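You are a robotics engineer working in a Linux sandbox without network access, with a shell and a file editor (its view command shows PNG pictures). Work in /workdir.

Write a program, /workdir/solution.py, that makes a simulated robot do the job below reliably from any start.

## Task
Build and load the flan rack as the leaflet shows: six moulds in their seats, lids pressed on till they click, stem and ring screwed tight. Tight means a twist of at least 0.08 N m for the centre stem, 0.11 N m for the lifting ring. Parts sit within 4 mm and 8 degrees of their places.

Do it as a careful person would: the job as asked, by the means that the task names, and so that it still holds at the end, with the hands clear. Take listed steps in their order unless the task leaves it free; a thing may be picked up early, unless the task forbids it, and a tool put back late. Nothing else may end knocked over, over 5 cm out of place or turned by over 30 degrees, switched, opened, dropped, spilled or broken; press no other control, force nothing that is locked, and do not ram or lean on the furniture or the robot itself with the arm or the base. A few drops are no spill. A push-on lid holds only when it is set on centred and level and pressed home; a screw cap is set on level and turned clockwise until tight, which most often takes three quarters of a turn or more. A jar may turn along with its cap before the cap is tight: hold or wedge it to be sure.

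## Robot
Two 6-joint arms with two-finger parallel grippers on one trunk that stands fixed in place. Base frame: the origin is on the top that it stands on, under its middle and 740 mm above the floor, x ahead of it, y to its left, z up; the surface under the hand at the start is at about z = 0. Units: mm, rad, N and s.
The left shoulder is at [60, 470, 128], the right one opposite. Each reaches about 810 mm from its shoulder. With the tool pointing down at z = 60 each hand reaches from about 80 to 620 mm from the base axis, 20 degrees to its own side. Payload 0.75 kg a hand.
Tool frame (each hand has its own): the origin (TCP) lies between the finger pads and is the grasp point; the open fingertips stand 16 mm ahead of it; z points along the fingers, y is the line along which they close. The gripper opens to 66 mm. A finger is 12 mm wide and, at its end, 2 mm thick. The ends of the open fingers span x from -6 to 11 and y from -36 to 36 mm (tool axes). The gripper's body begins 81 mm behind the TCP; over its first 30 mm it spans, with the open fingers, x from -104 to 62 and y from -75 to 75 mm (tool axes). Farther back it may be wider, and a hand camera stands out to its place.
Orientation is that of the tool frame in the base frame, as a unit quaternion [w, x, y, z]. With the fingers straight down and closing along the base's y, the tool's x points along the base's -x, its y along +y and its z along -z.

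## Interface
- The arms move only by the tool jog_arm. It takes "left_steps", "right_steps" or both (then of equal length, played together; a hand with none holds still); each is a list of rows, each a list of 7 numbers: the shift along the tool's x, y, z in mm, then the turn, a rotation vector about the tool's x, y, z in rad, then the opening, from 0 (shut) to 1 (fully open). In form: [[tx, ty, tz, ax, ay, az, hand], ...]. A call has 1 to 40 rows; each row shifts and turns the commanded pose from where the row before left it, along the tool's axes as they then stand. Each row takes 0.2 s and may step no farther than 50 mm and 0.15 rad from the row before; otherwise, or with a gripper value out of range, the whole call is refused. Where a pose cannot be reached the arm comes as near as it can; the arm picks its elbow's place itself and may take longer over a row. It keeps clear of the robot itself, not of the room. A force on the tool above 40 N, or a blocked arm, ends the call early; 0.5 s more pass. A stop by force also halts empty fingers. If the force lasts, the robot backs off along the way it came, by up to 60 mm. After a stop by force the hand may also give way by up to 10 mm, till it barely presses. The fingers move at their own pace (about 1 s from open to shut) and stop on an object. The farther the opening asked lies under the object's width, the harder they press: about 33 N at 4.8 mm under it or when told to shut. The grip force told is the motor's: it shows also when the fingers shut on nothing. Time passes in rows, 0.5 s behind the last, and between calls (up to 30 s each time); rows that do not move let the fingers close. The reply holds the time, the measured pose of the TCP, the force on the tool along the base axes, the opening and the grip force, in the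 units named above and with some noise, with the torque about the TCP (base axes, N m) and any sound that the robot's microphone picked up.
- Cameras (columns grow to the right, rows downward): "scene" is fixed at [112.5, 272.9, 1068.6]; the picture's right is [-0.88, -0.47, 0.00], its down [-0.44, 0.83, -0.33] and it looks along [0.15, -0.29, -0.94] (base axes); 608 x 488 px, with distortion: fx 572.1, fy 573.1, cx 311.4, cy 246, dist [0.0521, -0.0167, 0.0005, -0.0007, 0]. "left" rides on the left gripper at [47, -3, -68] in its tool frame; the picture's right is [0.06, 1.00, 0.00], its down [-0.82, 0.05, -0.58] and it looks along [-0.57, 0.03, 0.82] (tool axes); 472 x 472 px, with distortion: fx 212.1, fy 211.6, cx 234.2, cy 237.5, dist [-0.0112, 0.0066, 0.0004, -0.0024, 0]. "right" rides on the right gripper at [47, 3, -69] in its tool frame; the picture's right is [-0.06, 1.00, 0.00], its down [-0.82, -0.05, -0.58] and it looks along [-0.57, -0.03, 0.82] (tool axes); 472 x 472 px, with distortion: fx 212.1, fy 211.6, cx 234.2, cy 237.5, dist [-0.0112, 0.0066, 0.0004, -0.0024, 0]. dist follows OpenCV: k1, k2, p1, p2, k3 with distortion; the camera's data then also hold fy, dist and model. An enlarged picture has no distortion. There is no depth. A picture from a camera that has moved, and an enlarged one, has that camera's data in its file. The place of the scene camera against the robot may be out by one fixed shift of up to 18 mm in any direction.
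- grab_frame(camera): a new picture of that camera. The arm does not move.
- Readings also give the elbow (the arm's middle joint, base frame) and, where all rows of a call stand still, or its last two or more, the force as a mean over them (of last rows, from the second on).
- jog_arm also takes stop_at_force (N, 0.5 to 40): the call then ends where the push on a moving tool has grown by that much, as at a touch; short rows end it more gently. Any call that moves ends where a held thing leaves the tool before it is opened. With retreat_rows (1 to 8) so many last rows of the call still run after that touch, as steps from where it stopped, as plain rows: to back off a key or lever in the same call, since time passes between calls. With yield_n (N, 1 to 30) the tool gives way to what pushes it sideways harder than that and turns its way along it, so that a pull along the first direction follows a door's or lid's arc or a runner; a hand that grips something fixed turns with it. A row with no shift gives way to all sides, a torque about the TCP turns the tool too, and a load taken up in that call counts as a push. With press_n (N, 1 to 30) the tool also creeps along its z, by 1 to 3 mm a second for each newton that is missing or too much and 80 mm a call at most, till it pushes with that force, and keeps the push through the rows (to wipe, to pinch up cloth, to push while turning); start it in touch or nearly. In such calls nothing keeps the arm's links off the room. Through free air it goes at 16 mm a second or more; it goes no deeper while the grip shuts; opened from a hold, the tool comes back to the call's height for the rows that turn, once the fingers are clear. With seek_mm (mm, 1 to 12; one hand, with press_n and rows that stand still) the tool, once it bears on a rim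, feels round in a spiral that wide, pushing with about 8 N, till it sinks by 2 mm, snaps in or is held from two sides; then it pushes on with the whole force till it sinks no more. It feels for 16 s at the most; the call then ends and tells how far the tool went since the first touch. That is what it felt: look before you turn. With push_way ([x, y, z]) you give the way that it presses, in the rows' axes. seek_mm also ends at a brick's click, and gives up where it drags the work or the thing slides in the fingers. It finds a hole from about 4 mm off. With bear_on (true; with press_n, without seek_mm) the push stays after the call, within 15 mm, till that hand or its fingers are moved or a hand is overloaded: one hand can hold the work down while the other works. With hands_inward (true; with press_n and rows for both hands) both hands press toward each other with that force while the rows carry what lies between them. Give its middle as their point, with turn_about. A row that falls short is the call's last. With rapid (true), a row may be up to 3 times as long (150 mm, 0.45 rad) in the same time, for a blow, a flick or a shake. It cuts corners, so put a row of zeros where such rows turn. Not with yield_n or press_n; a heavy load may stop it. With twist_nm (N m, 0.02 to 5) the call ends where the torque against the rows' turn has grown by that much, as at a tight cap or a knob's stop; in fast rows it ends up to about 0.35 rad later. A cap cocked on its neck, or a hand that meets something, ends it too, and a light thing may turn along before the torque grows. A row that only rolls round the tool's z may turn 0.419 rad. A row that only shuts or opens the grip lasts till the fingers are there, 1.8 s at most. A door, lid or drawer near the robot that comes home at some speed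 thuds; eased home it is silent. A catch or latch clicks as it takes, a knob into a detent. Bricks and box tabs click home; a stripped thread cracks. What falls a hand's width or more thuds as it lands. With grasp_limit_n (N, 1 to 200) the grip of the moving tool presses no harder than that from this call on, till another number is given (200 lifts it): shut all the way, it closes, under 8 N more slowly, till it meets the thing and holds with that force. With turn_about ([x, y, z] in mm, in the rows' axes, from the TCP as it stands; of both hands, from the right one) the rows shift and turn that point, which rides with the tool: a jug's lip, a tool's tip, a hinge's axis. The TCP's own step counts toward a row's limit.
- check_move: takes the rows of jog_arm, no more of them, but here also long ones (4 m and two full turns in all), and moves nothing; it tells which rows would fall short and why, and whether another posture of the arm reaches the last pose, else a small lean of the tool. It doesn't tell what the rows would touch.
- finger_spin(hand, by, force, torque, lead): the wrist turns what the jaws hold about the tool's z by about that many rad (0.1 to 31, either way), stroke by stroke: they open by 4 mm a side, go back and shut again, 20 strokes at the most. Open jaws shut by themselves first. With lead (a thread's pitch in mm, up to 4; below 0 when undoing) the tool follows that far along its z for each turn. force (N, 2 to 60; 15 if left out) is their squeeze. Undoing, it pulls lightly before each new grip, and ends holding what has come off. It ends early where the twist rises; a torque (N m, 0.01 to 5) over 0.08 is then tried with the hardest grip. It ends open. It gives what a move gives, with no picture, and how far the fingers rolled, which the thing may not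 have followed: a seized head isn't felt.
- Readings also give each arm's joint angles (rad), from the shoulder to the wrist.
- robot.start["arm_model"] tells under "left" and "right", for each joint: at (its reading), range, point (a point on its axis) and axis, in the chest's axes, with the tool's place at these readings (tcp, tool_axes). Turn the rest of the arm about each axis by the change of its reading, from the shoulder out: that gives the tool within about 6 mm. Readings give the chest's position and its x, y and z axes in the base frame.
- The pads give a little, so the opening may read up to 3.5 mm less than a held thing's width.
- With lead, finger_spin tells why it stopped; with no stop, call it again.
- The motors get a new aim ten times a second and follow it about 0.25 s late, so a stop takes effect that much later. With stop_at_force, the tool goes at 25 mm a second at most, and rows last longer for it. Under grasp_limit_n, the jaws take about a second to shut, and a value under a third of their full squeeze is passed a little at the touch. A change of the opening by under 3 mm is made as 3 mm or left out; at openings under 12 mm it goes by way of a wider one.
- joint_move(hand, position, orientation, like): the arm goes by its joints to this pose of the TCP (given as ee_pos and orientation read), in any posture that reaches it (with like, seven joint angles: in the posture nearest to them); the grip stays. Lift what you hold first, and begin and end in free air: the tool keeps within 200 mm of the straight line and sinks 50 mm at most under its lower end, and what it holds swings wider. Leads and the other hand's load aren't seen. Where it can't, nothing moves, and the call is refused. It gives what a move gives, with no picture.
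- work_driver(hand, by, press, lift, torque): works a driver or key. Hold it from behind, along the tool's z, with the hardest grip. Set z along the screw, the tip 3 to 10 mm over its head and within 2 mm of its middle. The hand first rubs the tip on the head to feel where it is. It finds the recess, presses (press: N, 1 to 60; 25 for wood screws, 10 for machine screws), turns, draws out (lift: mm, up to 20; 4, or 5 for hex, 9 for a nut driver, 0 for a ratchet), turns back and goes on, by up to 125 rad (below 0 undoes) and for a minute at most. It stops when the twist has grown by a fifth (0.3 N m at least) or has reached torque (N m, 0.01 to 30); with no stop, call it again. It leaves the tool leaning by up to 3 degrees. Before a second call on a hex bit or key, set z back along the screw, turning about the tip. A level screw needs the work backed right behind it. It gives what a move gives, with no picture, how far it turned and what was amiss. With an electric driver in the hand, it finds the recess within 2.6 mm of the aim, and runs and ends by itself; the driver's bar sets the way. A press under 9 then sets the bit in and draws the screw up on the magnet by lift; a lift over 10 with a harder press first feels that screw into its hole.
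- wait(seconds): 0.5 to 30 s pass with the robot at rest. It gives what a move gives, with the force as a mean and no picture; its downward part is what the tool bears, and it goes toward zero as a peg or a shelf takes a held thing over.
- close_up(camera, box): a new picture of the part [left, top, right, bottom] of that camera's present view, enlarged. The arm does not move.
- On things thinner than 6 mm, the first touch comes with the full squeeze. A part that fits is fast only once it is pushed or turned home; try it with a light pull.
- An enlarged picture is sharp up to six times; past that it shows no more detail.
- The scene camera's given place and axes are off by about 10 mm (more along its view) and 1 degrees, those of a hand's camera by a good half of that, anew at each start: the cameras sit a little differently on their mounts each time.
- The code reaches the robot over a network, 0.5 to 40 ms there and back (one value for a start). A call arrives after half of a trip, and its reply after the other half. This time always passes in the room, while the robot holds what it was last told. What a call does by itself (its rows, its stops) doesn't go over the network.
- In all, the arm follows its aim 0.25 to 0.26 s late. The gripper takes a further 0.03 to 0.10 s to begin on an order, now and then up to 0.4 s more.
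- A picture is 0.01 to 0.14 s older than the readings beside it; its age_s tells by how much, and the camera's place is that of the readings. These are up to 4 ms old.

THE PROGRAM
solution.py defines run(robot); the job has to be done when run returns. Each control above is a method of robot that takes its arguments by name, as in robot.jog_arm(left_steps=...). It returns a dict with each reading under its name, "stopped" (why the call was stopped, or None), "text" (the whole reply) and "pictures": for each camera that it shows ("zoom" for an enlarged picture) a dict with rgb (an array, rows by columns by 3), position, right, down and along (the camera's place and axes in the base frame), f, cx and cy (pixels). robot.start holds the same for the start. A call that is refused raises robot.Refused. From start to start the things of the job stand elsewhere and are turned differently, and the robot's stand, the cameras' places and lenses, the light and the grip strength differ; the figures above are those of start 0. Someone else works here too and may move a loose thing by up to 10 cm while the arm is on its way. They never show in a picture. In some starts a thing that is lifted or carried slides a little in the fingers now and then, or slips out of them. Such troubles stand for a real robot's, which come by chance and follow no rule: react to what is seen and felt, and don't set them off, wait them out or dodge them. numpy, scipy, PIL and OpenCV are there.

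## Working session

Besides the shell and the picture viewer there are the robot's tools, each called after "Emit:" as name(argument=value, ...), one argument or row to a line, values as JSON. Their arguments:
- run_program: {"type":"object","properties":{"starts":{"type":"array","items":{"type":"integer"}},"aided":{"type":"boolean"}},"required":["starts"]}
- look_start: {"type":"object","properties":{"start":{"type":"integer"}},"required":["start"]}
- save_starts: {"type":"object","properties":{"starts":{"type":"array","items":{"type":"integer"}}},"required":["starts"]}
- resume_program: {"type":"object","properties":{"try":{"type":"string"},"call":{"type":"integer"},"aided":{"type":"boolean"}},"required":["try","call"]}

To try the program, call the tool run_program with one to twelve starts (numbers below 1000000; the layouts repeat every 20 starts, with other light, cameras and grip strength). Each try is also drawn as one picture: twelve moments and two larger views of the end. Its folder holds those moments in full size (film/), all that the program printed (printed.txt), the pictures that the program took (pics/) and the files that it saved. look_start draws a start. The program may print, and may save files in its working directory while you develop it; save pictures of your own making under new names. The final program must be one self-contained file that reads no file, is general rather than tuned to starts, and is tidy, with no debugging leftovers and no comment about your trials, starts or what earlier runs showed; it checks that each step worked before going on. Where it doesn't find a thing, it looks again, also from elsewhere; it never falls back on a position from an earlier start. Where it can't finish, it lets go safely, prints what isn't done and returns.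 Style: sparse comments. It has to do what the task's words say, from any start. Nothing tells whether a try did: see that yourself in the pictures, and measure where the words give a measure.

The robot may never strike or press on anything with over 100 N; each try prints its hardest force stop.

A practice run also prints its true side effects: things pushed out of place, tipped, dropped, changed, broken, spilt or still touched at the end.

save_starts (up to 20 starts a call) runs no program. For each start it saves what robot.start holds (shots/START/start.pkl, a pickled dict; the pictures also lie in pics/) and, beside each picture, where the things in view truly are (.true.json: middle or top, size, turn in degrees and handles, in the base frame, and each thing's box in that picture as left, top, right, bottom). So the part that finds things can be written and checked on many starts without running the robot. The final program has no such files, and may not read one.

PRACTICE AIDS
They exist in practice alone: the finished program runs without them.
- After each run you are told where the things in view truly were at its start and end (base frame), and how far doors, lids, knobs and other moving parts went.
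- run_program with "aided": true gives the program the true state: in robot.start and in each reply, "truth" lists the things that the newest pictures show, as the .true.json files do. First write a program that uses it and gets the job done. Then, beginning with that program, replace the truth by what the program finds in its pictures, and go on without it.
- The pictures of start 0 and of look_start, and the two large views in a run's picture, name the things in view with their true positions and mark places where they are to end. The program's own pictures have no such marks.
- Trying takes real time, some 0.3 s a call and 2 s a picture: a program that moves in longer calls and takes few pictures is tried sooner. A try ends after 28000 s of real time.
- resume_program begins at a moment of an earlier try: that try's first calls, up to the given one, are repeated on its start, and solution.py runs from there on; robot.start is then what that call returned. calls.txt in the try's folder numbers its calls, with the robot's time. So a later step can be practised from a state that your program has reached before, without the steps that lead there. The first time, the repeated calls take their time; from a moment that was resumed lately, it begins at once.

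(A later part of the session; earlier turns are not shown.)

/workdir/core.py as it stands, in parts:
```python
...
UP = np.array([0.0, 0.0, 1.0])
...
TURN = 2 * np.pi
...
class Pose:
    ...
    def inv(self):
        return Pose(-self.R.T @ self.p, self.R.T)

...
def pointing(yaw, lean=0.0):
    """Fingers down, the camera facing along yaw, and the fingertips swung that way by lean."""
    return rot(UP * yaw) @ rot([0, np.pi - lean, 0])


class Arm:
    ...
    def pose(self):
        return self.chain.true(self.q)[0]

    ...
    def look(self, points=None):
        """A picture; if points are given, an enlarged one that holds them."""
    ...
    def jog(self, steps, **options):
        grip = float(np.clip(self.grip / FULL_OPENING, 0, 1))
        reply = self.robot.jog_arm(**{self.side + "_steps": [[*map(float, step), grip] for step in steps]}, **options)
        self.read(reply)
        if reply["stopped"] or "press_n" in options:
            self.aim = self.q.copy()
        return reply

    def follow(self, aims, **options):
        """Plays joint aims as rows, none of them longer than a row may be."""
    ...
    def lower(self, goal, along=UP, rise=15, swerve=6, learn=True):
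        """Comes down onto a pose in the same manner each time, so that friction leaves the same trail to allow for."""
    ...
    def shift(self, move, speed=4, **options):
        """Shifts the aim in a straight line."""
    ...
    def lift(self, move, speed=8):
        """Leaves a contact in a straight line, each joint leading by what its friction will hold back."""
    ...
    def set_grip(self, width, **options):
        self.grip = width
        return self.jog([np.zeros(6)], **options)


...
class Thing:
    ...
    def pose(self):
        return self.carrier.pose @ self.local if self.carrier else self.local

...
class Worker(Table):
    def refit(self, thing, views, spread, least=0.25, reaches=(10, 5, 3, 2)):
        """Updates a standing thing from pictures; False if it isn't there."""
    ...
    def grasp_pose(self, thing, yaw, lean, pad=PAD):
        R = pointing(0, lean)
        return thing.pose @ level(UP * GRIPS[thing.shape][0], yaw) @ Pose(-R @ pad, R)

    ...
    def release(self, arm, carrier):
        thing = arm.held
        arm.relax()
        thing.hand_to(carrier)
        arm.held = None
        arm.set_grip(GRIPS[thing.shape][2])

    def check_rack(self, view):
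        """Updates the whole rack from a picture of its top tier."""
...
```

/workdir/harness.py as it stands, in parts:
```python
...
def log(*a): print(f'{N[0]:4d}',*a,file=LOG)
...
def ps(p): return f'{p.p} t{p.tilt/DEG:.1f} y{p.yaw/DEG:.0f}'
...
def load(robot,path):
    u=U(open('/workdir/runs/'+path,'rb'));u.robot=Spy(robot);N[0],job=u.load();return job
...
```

```bash
cd /workdir; cat runs/015_start0/log.txt | cut -c1-400
```

```text
 111   > jog_arm {'press_n': 6, 'twist_nm': 0.2} [213.0, -0.3, 91.5] [-1.1, 1.0, 11.5] [-0.23, 0.24, 0.0] 12.7 
 111 rel [-0.8 -0.3 20.7] t1.3 y-147 5.187364647032052 166.8
 112 refit footed rack True 0.54/472 [213.3   5.0   0.5] t0.5 y59 moved [ 0.0 -0.1  0.2] [-0.3 -0.3 -0.6]
 112 held stem True ['0.30/114', '0.35/117'] pad [-1.4  0.1 13.7] axis [0.0 1.0] moved [ 0.9 -0.6  2.1] open 12.7
 112 rel [ 0.5  0.4 18.3] t0.7 y-147
 115 regrip 12.7 [-1.0 -0.3  6.5]
 116   > jog_arm {'press_n': 6, 'twist_nm': 0.2} [213.4, -0.6, 83.2] [-1.6, -3.3, 8.8] [-0.18, 0.21, 0.04] 12.7 
 116 rel [-0.7  0.7 17.3] t0.5 y-112 5.679220004332196 181.1
 117 refit footed rack True 0.55/454 [213.2   5.0   0.6] t0.5 y59 moved [-0.1  0.1  0.0] [-0.0 -0.1  0.3]
 117 held stem True ['0.36/99', '0.36/98'] pad [-2.1  0.0  5.9] axis [0.9 1.0] moved [-1.8  0.3 -0.5] open 12.7
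 117 rel [-1.4 -0.6 17.4] t0.4 y-112
 120 regrip 12.7 [-2.1  0.6 -0.4]
 121   > jog_arm {'press_n': 6, 'twist_nm': 0.2} [213.4, -1.1, 75.7] [-1.7, -1.3, 8.4] [-0.24, 0.25, 0.04] 12.7 
 121 rel [-2.4 -2.0 16.6] t0.8 y-78 5.67309917767642 196.9
 122 refit footed rack True 0.54/460 [213.5   5.0   0.7] t0.4 y58 moved [ 0.3 -0.0  0.1] [ 0.1  0.1 -0.7]
 122 held stem True ['0.46/85', '0.43/93'] pad [-1.5  0.3 -0.1] axis [1.0 0.8] moved [ 1.0 -0.5  0.3] open 12.7
 122 rel [-1.0 -0.7 16.0] t0.5 y-77
 125 regrip 12.7 [-2.9  0.5  0.1]
 126   > jog_arm {'press_n': 6, 'twist_nm': 0.2} [214.6, -0.3, 74.9] [-1.2, -2.7, 9.3] [0.31, 0.64, 0.07] 12.7 
 126 rel [-1.5 -3.0 15.2] t1.0 y-43 5.6806128161532925 212.5
 127 refit footed rack True 0.53/459 [214.6   5.1   0.7] t0.4 y58 moved [ 1.1  0.1 -0.0] [-0.1 -0.1 -0.0]
 127 held stem True ['0.45/85', '0.46/86'] pad [-2.5  0.2 -0.0] axis [1.6 0.4] moved [ 0.5 -0.6 -0.1] open 12.7
 127 rel [-1.3 -0.9 15.2] t0.5 y-44
 130 regrip 12.5 [-3.5  0.8  0.7]
 131   > jog_arm {'press_n': 6, 'twist_nm': 0.2} [215.4, -0.1, 75.8] [0.6, -1.5, 8.5] [0.56, 0.72, 0.05] 12.4 
 131 rel [-1.8 -3.9 15.5] t1.4 y-9 5.670482461764222 228.7
 132 refit footed rack True 0.55/454 [216.6   3.8   1.3] t0.8 y58 moved [ 1.9 -1.2  0.7] [-0.3 -0.5 -0.5]
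 132 held stem True ['0.51/82', '0.50/91'] pad [-3.2  0.2 -0.1] axis [1.9 0.0] moved [ 0.6 -1.0 -0.9] open 12.4
 132 rel [-0.8 -0.7 15.4] t0.4 y-9
 135 regrip 12.7 [-3.1  1.3  0.0]
 136   > jog_arm {'press_n': 6, 'twist_nm': 0.2} [216.8, 0.6, 76.0] [0.0, -0.7, 5.9] [0.69, 0.39, 0.05] 12.3 
 136 rel [ 0.9 -2.9 15.8] t1.2 y25 5.678404182289667 244.3
 137 refit footed rack True 0.54/452 [217.7   3.8   1.7] t1.1 y58 moved [ 1.1 -0.0  0.3] [-0.2 -0.3  0.3]
 137 held stem True ['0.41/84', '0.45/90'] pad [-2.0  0.6  0.1] axis [ 0.9 -0.5] moved [ 2.0 -1.0  0.1] open 12.3
 137 rel [ 2.2  0.2 15.2] t1.2 y24
 140 regrip 12.7 [-1.1  0.6 -0.4]
 141   > jog_arm {'press_n': 6, 'twist_nm': 0.2} [217.9, -1.0, 75.2] [1.1, 0.3, 10.9] [0.57, 0.87, 0.04] 12.7 
 141 rel [ 1.6 -1.3 15.0] t1.4 y59 5.6740650416410645 260.6
 142 refit footed rack True 0.52/451 [218.1   3.6   1.0] t0.7 y58 moved [ 0.4 -0.2 -0.7] [ 0.2  0.6 -0.4]
 142 held stem True ['0.33/89', '0.34/89'] pad [-1.9  0.5 -0.7] axis [-1.0 -0.3] moved [ 0.7 -0.6 -0.3] open 12.7
 142 rel [ 2.5  0.4 15.7] t2.6 y59
 145 regrip 12.5 [-2.3  0.4  0.2]
 146 CHECKPOINT tight t=268
 147   > jog_arm {'press_n': 6, 'twist_nm': 0.2} [221.0, -2.2, 75.8] [2.3, 3.4, 10.1] [-0.55, -0.06, 0.01] 12.4 
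 147 turned 0.4825622079844276
 148 refit footed rack True 0.54/438 [218.7   3.4   0.9] t0.7 y58 moved [ 0.6 -0.2 -0.1] [0.3 0.8 0.7]
 149   > jog_arm {'press_n': 6, 'twist_nm': 0.35} [221.5, -3.6, 75.6] [0.6, -1.3, 11.1] [-0.78, -0.2, 0.12] 12.4 
 149 turned 0.502879051276051
 150 refit footed rack True 0.54/441 [218.9   3.3   0.5] t0.4 y58 moved [ 0.2 -0.2 -0.4] [ 0.4 -0.2 -0.1]
 151   > jog_arm {'press_n': 6, 'twist_nm': 0.6} [221.1, -5.0, 75.7] [0.0, 0.0, 7.4] [-0.88, -0.2, 0.09] 12.4 
 151 turned 0.5077054034696824
 152 refit footed rack True 0.54/450 [218.7   3.2   0.7] t0.6 y58 moved [-0.2 -0.1  0.2] [ 0.3  0.1 -0.0]
 155 lift right [ 0.0  0.0 70.0] miss [-2.0  0.0 -9.1]
 156 refit footed rack True 0.52/489 [218.5   3.2  -0.1] t0.3 y58 moved [-0.2  0.0 -0.8] [-0.0 -0.4  0.1]
 156 refit stem True 0.47/142 [219.4   2.7  15.9] t0.7 y31 moved [-1.0  0.4  0.1] [-0.5  2.1  0.0]
 156 rel [ 0.1 -0.9 16.0] t1.0 y-27
```

```bash
cd /workdir; cat > solution.py <<'E'
import sys; sys.path.insert(0,'/workdir')
from harness import *
def rolls(a,step): 
    n=int(abs(a)/step)+1
    return [[0,0,0,0,0,a/n]]*n
@guarded
def run(robot):
    free=robot.start['t']<200
    job=load(robot,'013_start0/ck_stemon.pkl' if free else '015_start0/ck_tight.pkl');arm=job.right;stem=arm.held
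    for press in ({},{'press_n':4}):
      for tw in (.03,.05,.07,.09,.11,.14):
        if not free:
            arm.set_grip(30);arm.jog(rolls(-2-arm.q[5],.3));arm.set_grip(0)
        else: arm.jog(rolls(-.04,.05))
        q0=arm.q[5];r=arm.jog(rolls(.4 if free else .8,.04),twist_nm=tw,**press);log('turned',arm.q[5]-q0)
    if not free:
        for k in range(8):
            r=arm.jog(rolls(.02,.05)+[np.zeros(6)]*2);log('slow',arm.q[5],r['right_wrist_torque'],r['right_gripper_force'])
        arm.set_grip(30)
        for k in range(8):
            r=arm.jog(rolls(.02,.05)+[np.zeros(6)]*2);log('open',arm.q[5],r['right_wrist_torque'])
E
```

```text
(no output)
```

Emit:
resume_program(
  try="013_start0",
  call=110,
)

```text
start 0: the program ran to its end; ended at 215 s after 24 calls; force stops 0; side effects: fl stem is still touched; picture: runs/016_start0/film.png
truly, at the start (base frame, mm): footed flan rack middle [307.0, 53.0, 15.0], turned 88.0 degrees; pillar middle [285.0, 190.0, 47.0], turned -90.0 degrees; pillar middle [375.0, 190.0, 47.0], turned -90.0 degrees; pillar middle [465.0, 190.0, 47.0], turned -90.0 degrees; upper flan rack middle [402.0, -151.0, 20.0], turned -96.0 degrees; flan mould middle [280.0, 365.0, 28.0], turned -90.0 degrees; flan mould middle [264.0, 267.0, 28.0], turned 45.0 degrees; flan mould middle [375.0, 365.0, 28.0], turned -90.0 degrees; flan mould middle [375.0, 277.0, 28.0], turned -90.0 degrees; flan mould middle [470.0, 365.0, 28.0], turned -90.0 degrees; flan mould middle [470.0, 277.0, 28.0], turned -90.0 degrees; stem sleeve middle [374.0, -266.0, 25.0], turned -169.0 degrees; mould lid middle [302.0, -377.0, 19.0], turned -87.0 degrees; mould lid middle [306.0, -467.0, 19.0], turned -87.0 degrees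; mould lid middle [381.0, -329.0, 19.0], turned 86.0 degrees; mould lid middle [401.0, -463.0, 19.0], turned -87.0 degrees
truly, at the end (base frame, mm): footed flan rack middle [211.0, 0.0, 15.0], turned 89.0 degrees; pillar middle [285.0, 190.0, 47.0], turned -90.0 degrees; pillar middle [375.0, 190.0, 47.0], turned -90.0 degrees; pillar middle [465.0, 190.0, 47.0], turned -90.0 degrees; upper flan rack middle [402.0, -151.0, 20.0], turned -96.0 degrees; flan mould middle [280.0, 365.0, 28.0], turned -90.0 degrees; flan mould middle [264.0, 267.0, 28.0], turned 45.0 degrees; flan mould middle [375.0, 365.0, 28.0], turned -90.0 degrees; flan mould middle [375.0, 277.0, 28.0], turned -90.0 degrees; flan mould middle [470.0, 365.0, 28.0], turned -90.0 degrees; flan mould middle [470.0, 277.0, 28.0], turned -90.0 degrees; stem sleeve middle [374.0, -266.0, 25.0], turned -169.0 degrees; mould lid middle [302.0, -377.0, 19.0], turned -87.0 degrees; mould lid middle [306.0, -467.0, 19.0], turned -87.0 degrees; mould lid middle [381.0, -328.0, 19.0], turned 86.0 degrees; mould lid middle [401.0, -463.0, 19.0], turned -87.0 degrees
```

Emit:
resume_program(
  try="015_start0",
  call=146,
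)

```text
start 0: the program ran to its end; ended at 425 s after 65 calls; force stops 0; side effects: fl stem is still touched; picture: runs/017_start0/film.png
truly, at the start (base frame, mm): footed flan rack middle [307.0, 53.0, 15.0], turned 88.0 degrees; pillar middle [285.0, 190.0, 47.0], turned -90.0 degrees; pillar middle [375.0, 190.0, 47.0], turned -90.0 degrees; pillar middle [465.0, 190.0, 47.0], turned -90.0 degrees; upper flan rack middle [402.0, -151.0, 20.0], turned -96.0 degrees; flan mould middle [280.0, 365.0, 28.0], turned -90.0 degrees; flan mould middle [264.0, 267.0, 28.0], turned 45.0 degrees; flan mould middle [375.0, 365.0, 28.0], turned -90.0 degrees; flan mould middle [375.0, 277.0, 28.0], turned -90.0 degrees; flan mould middle [470.0, 365.0, 28.0], turned -90.0 degrees; flan mould middle [470.0, 277.0, 28.0], turned -90.0 degrees; stem sleeve middle [374.0, -266.0, 25.0], turned -169.0 degrees; mould lid middle [302.0, -377.0, 19.0], turned -87.0 degrees; mould lid middle [306.0, -467.0, 19.0], turned -87.0 degrees; mould lid middle [381.0, -329.0, 19.0], turned 86.0 degrees; mould lid middle [401.0, -463.0, 19.0], turned -87.0 degrees
truly, at the end (base frame, mm): footed flan rack middle [216.0, -1.0, 15.0], turned 87.0 degrees; pillar middle [285.0, 190.0, 47.0], turned -90.0 degrees; pillar middle [375.0, 190.0, 47.0], turned -90.0 degrees; pillar middle [465.0, 190.0, 47.0], turned -90.0 degrees; upper flan rack middle [402.0, -151.0, 20.0], turned -96.0 degrees; flan mould middle [280.0, 365.0, 28.0], turned -90.0 degrees; flan mould middle [264.0, 267.0, 28.0], turned 45.0 degrees; flan mould middle [375.0, 365.0, 28.0], turned -90.0 degrees; flan mould middle [375.0, 277.0, 28.0], turned -90.0 degrees; flan mould middle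 [470.0, 365.0, 28.0], turned -90.0 degrees; flan mould middle [470.0, 277.0, 28.0], turned -90.0 degrees; stem sleeve middle [374.0, -266.0, 25.0], turned -169.0 degrees; mould lid middle [302.0, -377.0, 19.0], turned -87.0 degrees; mould lid middle [306.0, -467.0, 19.0], turned -87.0 degrees; mould lid middle [381.0, -328.0, 19.0], turned 86.0 degrees; mould lid middle [401.0, -463.0, 19.0], turned -87.0 degrees
```

```bash
cd /workdir; cat runs/016_start0/log.txt runs/017_start0/log.txt | cut -c1-300
```

```text
 112   > jog_arm {'twist_nm': 0.03} [215.4, -1.4, 92.6] [-3.6, -7.6, 12.5] [-0.03, -0.05, 0.07] 12.7 
 112 turned 0.3760168103693138
 114   > jog_arm {'twist_nm': 0.05} [215.1, -2.5, 92.4] [-3.1, -8.1, 11.2] [-0.02, 0.0, 0.12] 12.7 
 114 turned 0.38145346428368754
 116   > jog_arm {'twist_nm': 0.07} [214.8, -2.9, 92.4] [-2.3, -7.3, 12.4] [-0.1, 0.0, 0.07] 12.7 
 116 turned 0.38115765310454
 118   > jog_arm {'twist_nm': 0.09} [214.3, -3.4, 92.3] [-3.8, -11.4, 10.8] [0.02, -0.01, 0.13] 12.7 
 118 turned 0.3838182268376895
 120   > jog_arm {'twist_nm': 0.11} [213.8, -3.7, 92.1] [-3.4, -6.3, 13.7] [-0.29, 0.16, 0.09] 12.7 
 120 turned 0.37817534032373457
 122   > jog_arm {'twist_nm': 0.14} [213.3, -3.5, 92.1] [-4.1, -8.2, 11.7] [-0.05, 0.14, 0.09] 12.7 
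 122 turned 0.3776519325343397
 124   > jog_arm {'twist_nm': 0.03, 'press_n': 4} [212.8, -3.3, 92.0] [-3.8, -8.5, 3.0] [0.15, 0.01, 0.09] 12.7 
 124 turned 0.38299705559949704
 126   > jog_arm {'twist_nm': 0.05, 'press_n': 4} [212.2, -2.9, 91.6] [-3.5, -8.2, 2.3] [0.17, -0.03, 0.12] 12.7 
 126 turned 0.38534104186055684
 128   > jog_arm {'twist_nm': 0.07, 'press_n': 4} [211.9, -2.5, 91.5] [-4.7, -9.7, 5.6] [0.05, 0.01, 0.11] 12.7 
 128 turned 0.3861015203677815
 130   > jog_arm {'twist_nm': 0.09, 'press_n': 4} [212.0, -2.1, 91.5] [-2.0, -1.9, 7.8] [-0.2, 0.12, 0.05] 12.7 
 130 turned 0.3834701426337854
 132   > jog_arm {'twist_nm': 0.11, 'press_n': 4} [212.1, -1.6, 91.4] [-3.6, -2.2, 6.8] [-0.19, 0.1, 0.0] 12.7 
 132 turned 0.3806234848407526
 134   > jog_arm {'twist_nm': 0.14, 'press_n': 4} [212.3, -1.0, 91.2] [-0.1, 2.2, 8.0] [-0.22, 0.13, 0.03] 12.7 
 134 turned 0.38345511645413577
 150   > jog_arm {'twist_nm': 0.03} [220.8, -5.6, 75.6] [-0.4, -4.2, 11.7] [-1.37, 0.18, 0.09] 12.7 
 150 turned 0.7956153118618035
 154   > jog_arm {'twist_nm': 0.05} [220.7, -5.4, 75.6] [-0.3, -4.4, 11.0] [-1.38, 0.08, 0.04] 12.5 
 154 turned 0.7917993050275585
 158   > jog_arm {'twist_nm': 0.07} [220.5, -5.0, 75.4] [1.1, 0.2, 13.0] [-1.52, 0.06, 0.09] 12.7 
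 158 turned 0.7856210301712474
 162   > jog_arm {'twist_nm': 0.09} [219.9, -4.9, 75.5] [-0.1, -3.4, 11.7] [-1.43, 0.02, 0.11] 12.4 
 162 turned 0.7911628280964451
 166   > jog_arm {'twist_nm': 0.11} [219.8, -4.5, 75.6] [-0.9, -0.8, 14.4] [-1.36, -0.09, 0.08] 12.5 
 166 turned 0.7899796556460512
 170   > jog_arm {'twist_nm': 0.14} [219.9, -4.6, 75.5] [-1.1, -3.3, 13.1] [-1.41, 0.1, 0.06] 12.7 
 170 turned 0.7882690999953086
 174   > jog_arm {'twist_nm': 0.03, 'press_n': 4} [219.9, -4.5, 75.4] [-0.3, -1.6, 5.8] [-0.96, -0.16, 0.09] 12.4 
 174 turned 0.7864142251197017
 178   > jog_arm {'twist_nm': 0.05, 'press_n': 4} [219.5, -4.3, 75.1] [-1.3, -2.7, 5.6] [-0.59, -0.42, 0.06] 12.7 
 178 turned 0.7834495823331764
 182   > jog_arm {'twist_nm': 0.07, 'press_n': 4} [219.5, -4.4, 75.4] [-0.3, -2.5, 4.8] [-0.75, -0.29, 0.09] 12.7 
 182 turned 0.7810262755105861
 186   > jog_arm {'twist_nm': 0.09, 'press_n': 4} [219.4, -4.5, 75.0] [0.8, -0.2, 5.9] [-0.63, 0.06, 0.08] 12.5 
 186 turned 0.7922945893857616
 190   > jog_arm {'twist_nm': 0.11, 'press_n': 4} [219.2, -4.2, 75.0] [0.9, -0.8, 6.6] [-0.09, 0.03, 0.07] 12.7 
 190 turned 0.7857584614114401
 194   > jog_arm {'twist_nm': 0.14, 'press_n': 4} [219.4, -4.6, 74.9] [0.4, -1.7, 5.4] [-0.6, 0.17, 0.03] 12.7 
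 194 turned 0.7907408505828881
 195 slow -1.1808101676548732 [-0.67, 0.24, 0.1] 32.9
 196 slow -1.157000917280284 [-0.63, 0.26, 0.07] 33.1
 197 slow -1.1379494403804604 [-0.63, 0.29, 0.06] 32.6
 198 slow -1.1196303100013383 [-0.54, 0.26, 0.05] 33.0
 199 slow -1.0930644527307745 [-0.56, 0.28, 0.08] 32.8
 200 slow -1.0760906194619024 [-0.57, 0.3, 0.1] 32.5
 201 slow -1.0568858276239779 [-0.59, 0.33, 0.04] 33.6
 202 slow -1.0352417088702393 [-0.6, 0.32, 0.05] 33.1
 204 open -1.0167847824818281 [0.14, 0.06, 0.05]
 205 open -1.0028019571659939 [0.22, -0.05, 0.09]
 206 open -0.9821159321821794 [0.34, 0.0, 0.07]
 207 open -0.9579429649038316 [0.15, 0.0, 0.07]
 208 open -0.9456290304626974 [0.14, 0.03, 0.11]
 209 open -0.9193574619671482 [0.16, 0.03, 0.07]
 210 open -0.8970419768542416 [0.19, 0.04, 0.13]
 211 open -0.8850166419867903 [0.15, 0.01, 0.09]
```

```bash
cd /workdir; cat > solution.py <<'E'
import sys; sys.path.insert(0,'/workdir')
from harness import *
def rolls(a,step,lead=0): 
    n=int(abs(a)/step)+1
    return [[0,0,lead*a/TURN/n,0,0,a/n]]*n
@guarded
def run(robot):
    job=load(robot,'013_start0/ck_stemon.pkl');arm=job.right;stem=arm.held;pad=np.array([.5,0,10])
    arm.shift(6*UP)
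    job.release(arm,job.base)
    yaw0=(stem.pose.inv@arm.pose@Pose(R=pointing(0).T)).yaw
    def regrip():
        arm.lift(18*UP)
        q=arm.aim.copy();q[5]=-2.7;arm.follow([q,q])
        yaw=(stem.pose.inv@arm.pose@Pose(R=pointing(0).T)).yaw
        for k in range(2):
            v=arm.look();job.check_rack(v)
            job.refit(stem,[v],[.5,.5,3,.01,.01,.01]);log('stem',ps(stem.local))
            arm.lower(job.grasp_pose(stem,yaw,0,pad),swerve=3)
        arm.set_grip(0)
        arm.shift(-4*UP)
    for k in range(6):
        regrip();q0=arm.q[5]
        r=arm.jog(rolls(2.85-arm.q[5],.16,2),twist_nm=.06)
        log('turned',arm.q[5]-q0,T[0])
        if r['stopped']:
            for tw in (.03,.05,.07,.09,.11,.14,.18,.22,.3):
                if arm.q[5]>2.6:break
                q0=arm.q[5];r=arm.jog(rolls(.4,.03),twist_nm=tw);log('turned',arm.q[5]-q0)
                arm.set_grip(20);arm.set_grip(0)
            break
        arm.aim=arm.q+np.clip(arm.aim-arm.q,-.03,.03);arm.aim[5]=arm.q[5]
        arm.set_grip(34)
    arm.set_grip(34);arm.lift(70*UP);v=arm.look();job.check_rack(v);job.refit(stem,[v],[1,1,3,.02,.02,.02])
    log('rel',ps(stem.local))
E
```

```text
(no output)
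```

Emit:
resume_program(
  try="013_start0",
  call=110,
)

```text
start 0: the program ran to its end; ended at 326 s after 82 calls; force stops 0; side effects: none; picture: runs/018_start0/film.png
truly, at the start (base frame, mm): footed flan rack middle [307.0, 53.0, 15.0], turned 88.0 degrees; pillar middle [285.0, 190.0, 47.0], turned -90.0 degrees; pillar middle [375.0, 190.0, 47.0], turned -90.0 degrees; pillar middle [465.0, 190.0, 47.0], turned -90.0 degrees; upper flan rack middle [402.0, -151.0, 20.0], turned -96.0 degrees; flan mould middle [280.0, 365.0, 28.0], turned -90.0 degrees; flan mould middle [264.0, 267.0, 28.0], turned 45.0 degrees; flan mould middle [375.0, 365.0, 28.0], turned -90.0 degrees; flan mould middle [375.0, 277.0, 28.0], turned -90.0 degrees; flan mould middle [470.0, 365.0, 28.0], turned -90.0 degrees; flan mould middle [470.0, 277.0, 28.0], turned -90.0 degrees; stem sleeve middle [374.0, -266.0, 25.0], turned -169.0 degrees; mould lid middle [302.0, -377.0, 19.0], turned -87.0 degrees; mould lid middle [306.0, -467.0, 19.0], turned -87.0 degrees; mould lid middle [381.0, -329.0, 19.0], turned 86.0 degrees; mould lid middle [401.0, -463.0, 19.0], turned -87.0 degrees
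truly, at the end (base frame, mm): footed flan rack middle [211.0, -1.0, 15.0], turned 88.0 degrees; pillar middle [285.0, 190.0, 47.0], turned -90.0 degrees; pillar middle [375.0, 190.0, 47.0], turned -90.0 degrees; pillar middle [465.0, 190.0, 47.0], turned -90.0 degrees; upper flan rack middle [402.0, -151.0, 20.0], turned -96.0 degrees; flan mould middle [280.0, 365.0, 28.0], turned -90.0 degrees; flan mould middle [264.0, 267.0, 28.0], turned 45.0 degrees; flan mould middle [375.0, 365.0, 28.0], turned -90.0 degrees; flan mould middle [375.0, 277.0, 28.0], turned -90.0 degrees; flan mould middle [470.0, 365.0, 28.0], turned -90.0 degrees; flan mould middle [470.0, 277.0, 28.0], turned -90.0 degrees; stem sleeve middle [374.0, -266.0, 25.0], turned -169.0 degrees; mould lid middle [302.0, -377.0, 19.0], turned -87.0 degrees; mould lid middle [306.0, -467.0, 19.0], turned -87.0 degrees; mould lid middle [381.0, -328.0, 19.0], turned 86.0 degrees; mould lid middle [401.0, -463.0, 19.0], turned -87.0 degrees
```

```bash
cd /workdir; cat runs/018_start0/log.txt | grep -v 'footed' | cut -c1-260
```

```text
 114 lift right [ 0.0  0.0 18.0] miss [ 0.7 -1.1 -4.5]
 116 refit stem True 0.65/162 [212.9   4.4  19.8] t0.5 y-150 moved [-0.6 -0.3 -2.1] [-0.1  0.2  0.0]
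 116 stem [-0.9  0.3 19.7] t0.2 y150
 117 lower right [213.1   4.2  88.8] miss [0.0 1.1 2.5] [ 0.3 -0.2  0.0] trail [ -9.5   0.9  12.0  12.2  -3.7 -13.0]
 118 refit stem True 0.67/141 [212.9   4.3  20.1] t0.6 y-150 moved [-0.2 -0.1 -0.1] [-0.2  0.1  0.0]
 118 stem [-1.1  0.4 19.6] t0.3 y150
 119 lower right [213.3   4.2  89.1] miss [-0.1 -0.7 -0.9] [ 0.2 -0.0  0.2] trail [-9.0  5.0  2.0 11.7  5.3 -8.3]
 122   > jog_arm {'twist_nm': 0.06} [213.8, -4.1, 84.8] [-0.9, -1.1, 9.6] [-0.04, -0.11, 0.08] 12.7 
 122 turned 5.548562508210171 183.3
 124 lift right [ 0.0  0.0 18.0] miss [ 0.5 -0.8 -6.9]
 126 refit stem True 0.67/163 [212.7   4.3  18.6] t0.6 y-150 moved [-0.0  0.1 -1.2] [ 0.1 -0.1 -0.0]
 126 stem [-1.0  0.4 18.4] t0.3 y150
 127 lower right [213.1   4.2  87.6] miss [ 0.8 -0.5 -1.4] [-0.2  0.2 -0.2] trail [-6.1  1.3  3.4  9.2  3.2 -7.9]
 128 refit stem True 0.69/139 [212.3   4.1  18.8] t0.8 y-150 moved [-0.3 -0.1 -0.0] [-0.0  0.1 -0.0]
 128 stem [-1.3  0.5 18.4] t0.4 y150
 129 lower right [212.9   4.1  87.8] miss [ 1.4 -0.5 -0.9] [-0.1  0.1 -0.2] trail [-2.9 -1.0  4.4  8.6  2.0 -7.8]
 132   > jog_arm {'twist_nm': 0.06} [213.6, -2.1, 85.4] [-0.4, -2.5, 9.3] [0.1, -0.06, 0.06] 12.7 
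 132 turned 5.523161782821589 209.6
 134 lift right [ 0.0  0.0 18.0] miss [ 0.3 -1.8 -9.6]
 136 refit stem True 0.67/162 [212.3   4.2  17.8] t0.8 y-150 moved [-0.1 -0.1 -0.9] [-0.0  0.0  0.0]
 136 stem [-1.4  0.5 17.4] t0.5 y150
 137 lower right [212.9   4.2  86.8] miss [ 0.4 -0.5 -1.0] [-0.0 -0.0  0.1] trail [-2.1 -1.1  1.2  9.3  4.7 -5.5]
 138 refit stem True 0.65/138 [212.4   4.1  17.8] t0.8 y-150 moved [0.2 0.1 0.1] [-0.1 -0.0  0.0]
 138 stem [-1.2  0.4 17.5] t0.4 y150
 139 lower right [212.9   4.1  86.8] miss [-0.1 -0.4 -0.9] [-0.0  0.0 -0.1] trail [-1.9 -0.6 -2.6  9.3  7.6 -6.2]
 142   > jog_arm {'twist_nm': 0.06} [213.7, -3.6, 84.4] [-0.2, -1.7, 11.1] [0.02, -0.14, 0.05] 12.7 
 142 turned 5.530332160096039 236.1
 144 lift right [ 0.0  0.0 18.0] miss [  0.6  -2.2 -10.7]
 146 refit stem True 0.65/163 [212.2   4.3  17.5] t0.9 y-150 moved [-0.1  0.0 -0.4] [ 0.0  0.1 -0.0]
 146 stem [-1.3  0.6 17.1] t0.5 y150
 147 lower right [212.9   4.2  86.5] miss [-0.0  0.2  2.8] [ 0.1  0.2 -0.6] trail [ -0.5   1.1   4.2   5.4  -0.8 -13.7]
 148 refit stem True 0.68/143 [212.4   4.2  16.6] t0.8 y-150 moved [ 0.0 -0.0 -0.5] [ 0.0 -0.1  0.0]
 148 stem [-1.3  0.5 16.7] t0.4 y150
 149 lower right [213.0   4.2  85.6] miss [-0.9  0.1  0.1] [ 0.1 -0.1 -0.3] trail [ -2.7   3.6   0.3   6.5   2.9 -18.0]
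 152   > jog_arm {'twist_nm': 0.06} [213.7, -2.7, 84.2] [-0.6, -0.6, 12.1] [-0.18, 0.0, 0.06] 12.7 
 152 turned 5.500075322022162 261.3
 154 lift right [ 0.0  0.0 18.0] miss [ 0.3 -0.9 -7.8]
 156 refit stem True 0.65/163 [212.3   4.3  16.3] t0.6 y-150 moved [ 0.1  0.0 -0.4] [ 0.1 -0.1 -0.0]
 156 stem [-1.2  0.4 16.2] t0.3 y150
 157 lower right [212.7   4.2  85.3] miss [0.9 0.1 0.2] [ 0.4 -0.3  0.1] trail [ -2.3   8.6  -7.5   9.5  14.3 -17.0]
 158 refit stem True 0.68/133 [212.7   4.3  16.3] t0.7 y-150 moved [ 0.0 -0.1 -0.5] [-0.0  0.0  0.0]
 158 stem [-1.2  0.4 15.7] t0.3 y150
 159 lower right [213.1   4.3  85.3] miss [-0.3  0.2 -0.6] [ 0.1 -0.0  0.2] trail [ -3.0   8.6  -9.5   9.3  15.0 -13.9]
 162   > jog_arm {'twist_nm': 0.06} [214.4, -1.4, 81.7] [0.2, 1.4, 1.4] [-0.02, -0.05, -0.2] 12.7 stopped in row 20 (right hand): the torque grew by the amount asked; the commanded pose is now the measured one
 162 turned 3.040954759979978 282.8
 163   > jog_arm {'twist_nm': 0.03} [214.3, -1.5, 81.7] [0.2, 1.8, 0.7] [-0.04, -0.09, -0.2] 12.7 stopped in row 3 (right hand): the torque grew by the amount asked; the commanded pose is now the measured one
 163 turned 0.017009851102441242
 166   > jog_arm {'twist_nm': 0.05} [213.7, -1.8, 81.9] [-0.7, 2.6, 1.3] [-0.05, -0.09, -0.17] 12.7 stopped in row 3 (right hand): the torque grew by the amount asked; the commanded pose is now the measured one
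 166 turned 0.02641928113531683
 169   > jog_arm {'twist_nm': 0.07} [213.4, -2.2, 82.0] [-0.1, 2.2, 0.7] [-0.02, -0.03, -0.17] 12.7 stopped in row 3 (right hand): the torque grew by the amount asked; the commanded pose is now the measured one
 169 turned 0.024169771892057712
 172   > jog_arm {'twist_nm': 0.09} [213.1, -2.3, 82.0] [0.5, 1.2, 1.2] [0.03, -0.07, -0.15] 12.7 stopped in row 3 (right hand): the torque grew by the amount asked; the commanded pose is now the measured one
 172 turned 0.030674121476325866
 175   > jog_arm {'twist_nm': 0.11} [212.8, -2.5, 82.0] [0.3, 2.4, 0.1] [-0.01, -0.05, -0.13] 12.7 stopped in row 3 (right hand): the torque grew by the amount asked; the commanded pose is now the measured one
 175 turned 0.03668789870258987
 178   > jog_arm {'twist_nm': 0.14} [212.4, -2.7, 82.1] [0.9, 2.1, 2.6] [-0.03, 0.06, 0.13] 12.7 
 178 turned 0.3864885108123881
 181   > jog_arm {'twist_nm': 0.18} [211.6, -1.9, 81.9] [0.6, 1.6, 0.2] [-0.01, -0.03, 0.2] 12.7 
 181 turned 0.3957058745110673
 184   > jog_arm {'twist_nm': 0.22} [209.9, -1.0, 81.9] [-1.0, -2.4, -0.6] [0.17, -0.01, 0.2] 12.5 
 184 turned 0.4031748911960735
 187   > jog_arm {'twist_nm': 0.3} [210.5, 0.3, 82.0] [1.0, 4.6, 0.8] [0.0, 0.03, 0.12] 12.0 
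 187 turned 0.3984406704152619
 191   > jog_arm {} [213.7, -3.5, 88.6] [-1.5, -3.3, -2.8] [0.08, -0.02, 0.06] 33.5 right hand out of reach, approached as far as the arm can: row 8 (row 8: joint 6 at its end (1 is at the shoulder); short by 1.0 mm and 0.052 rad)
 191 lift right [ 0.0  0.0 70.0] miss [  2.8  -2.3 -63.9]
 192 refit stem True 0.54/137 [212.7   2.5  15.8] t0.7 y-151 moved [ 0.3 -0.6 -0.5] [-0.4 -0.0  0.0]
 192 rel [-1.6 -0.2 15.2] t0.6 y150
```

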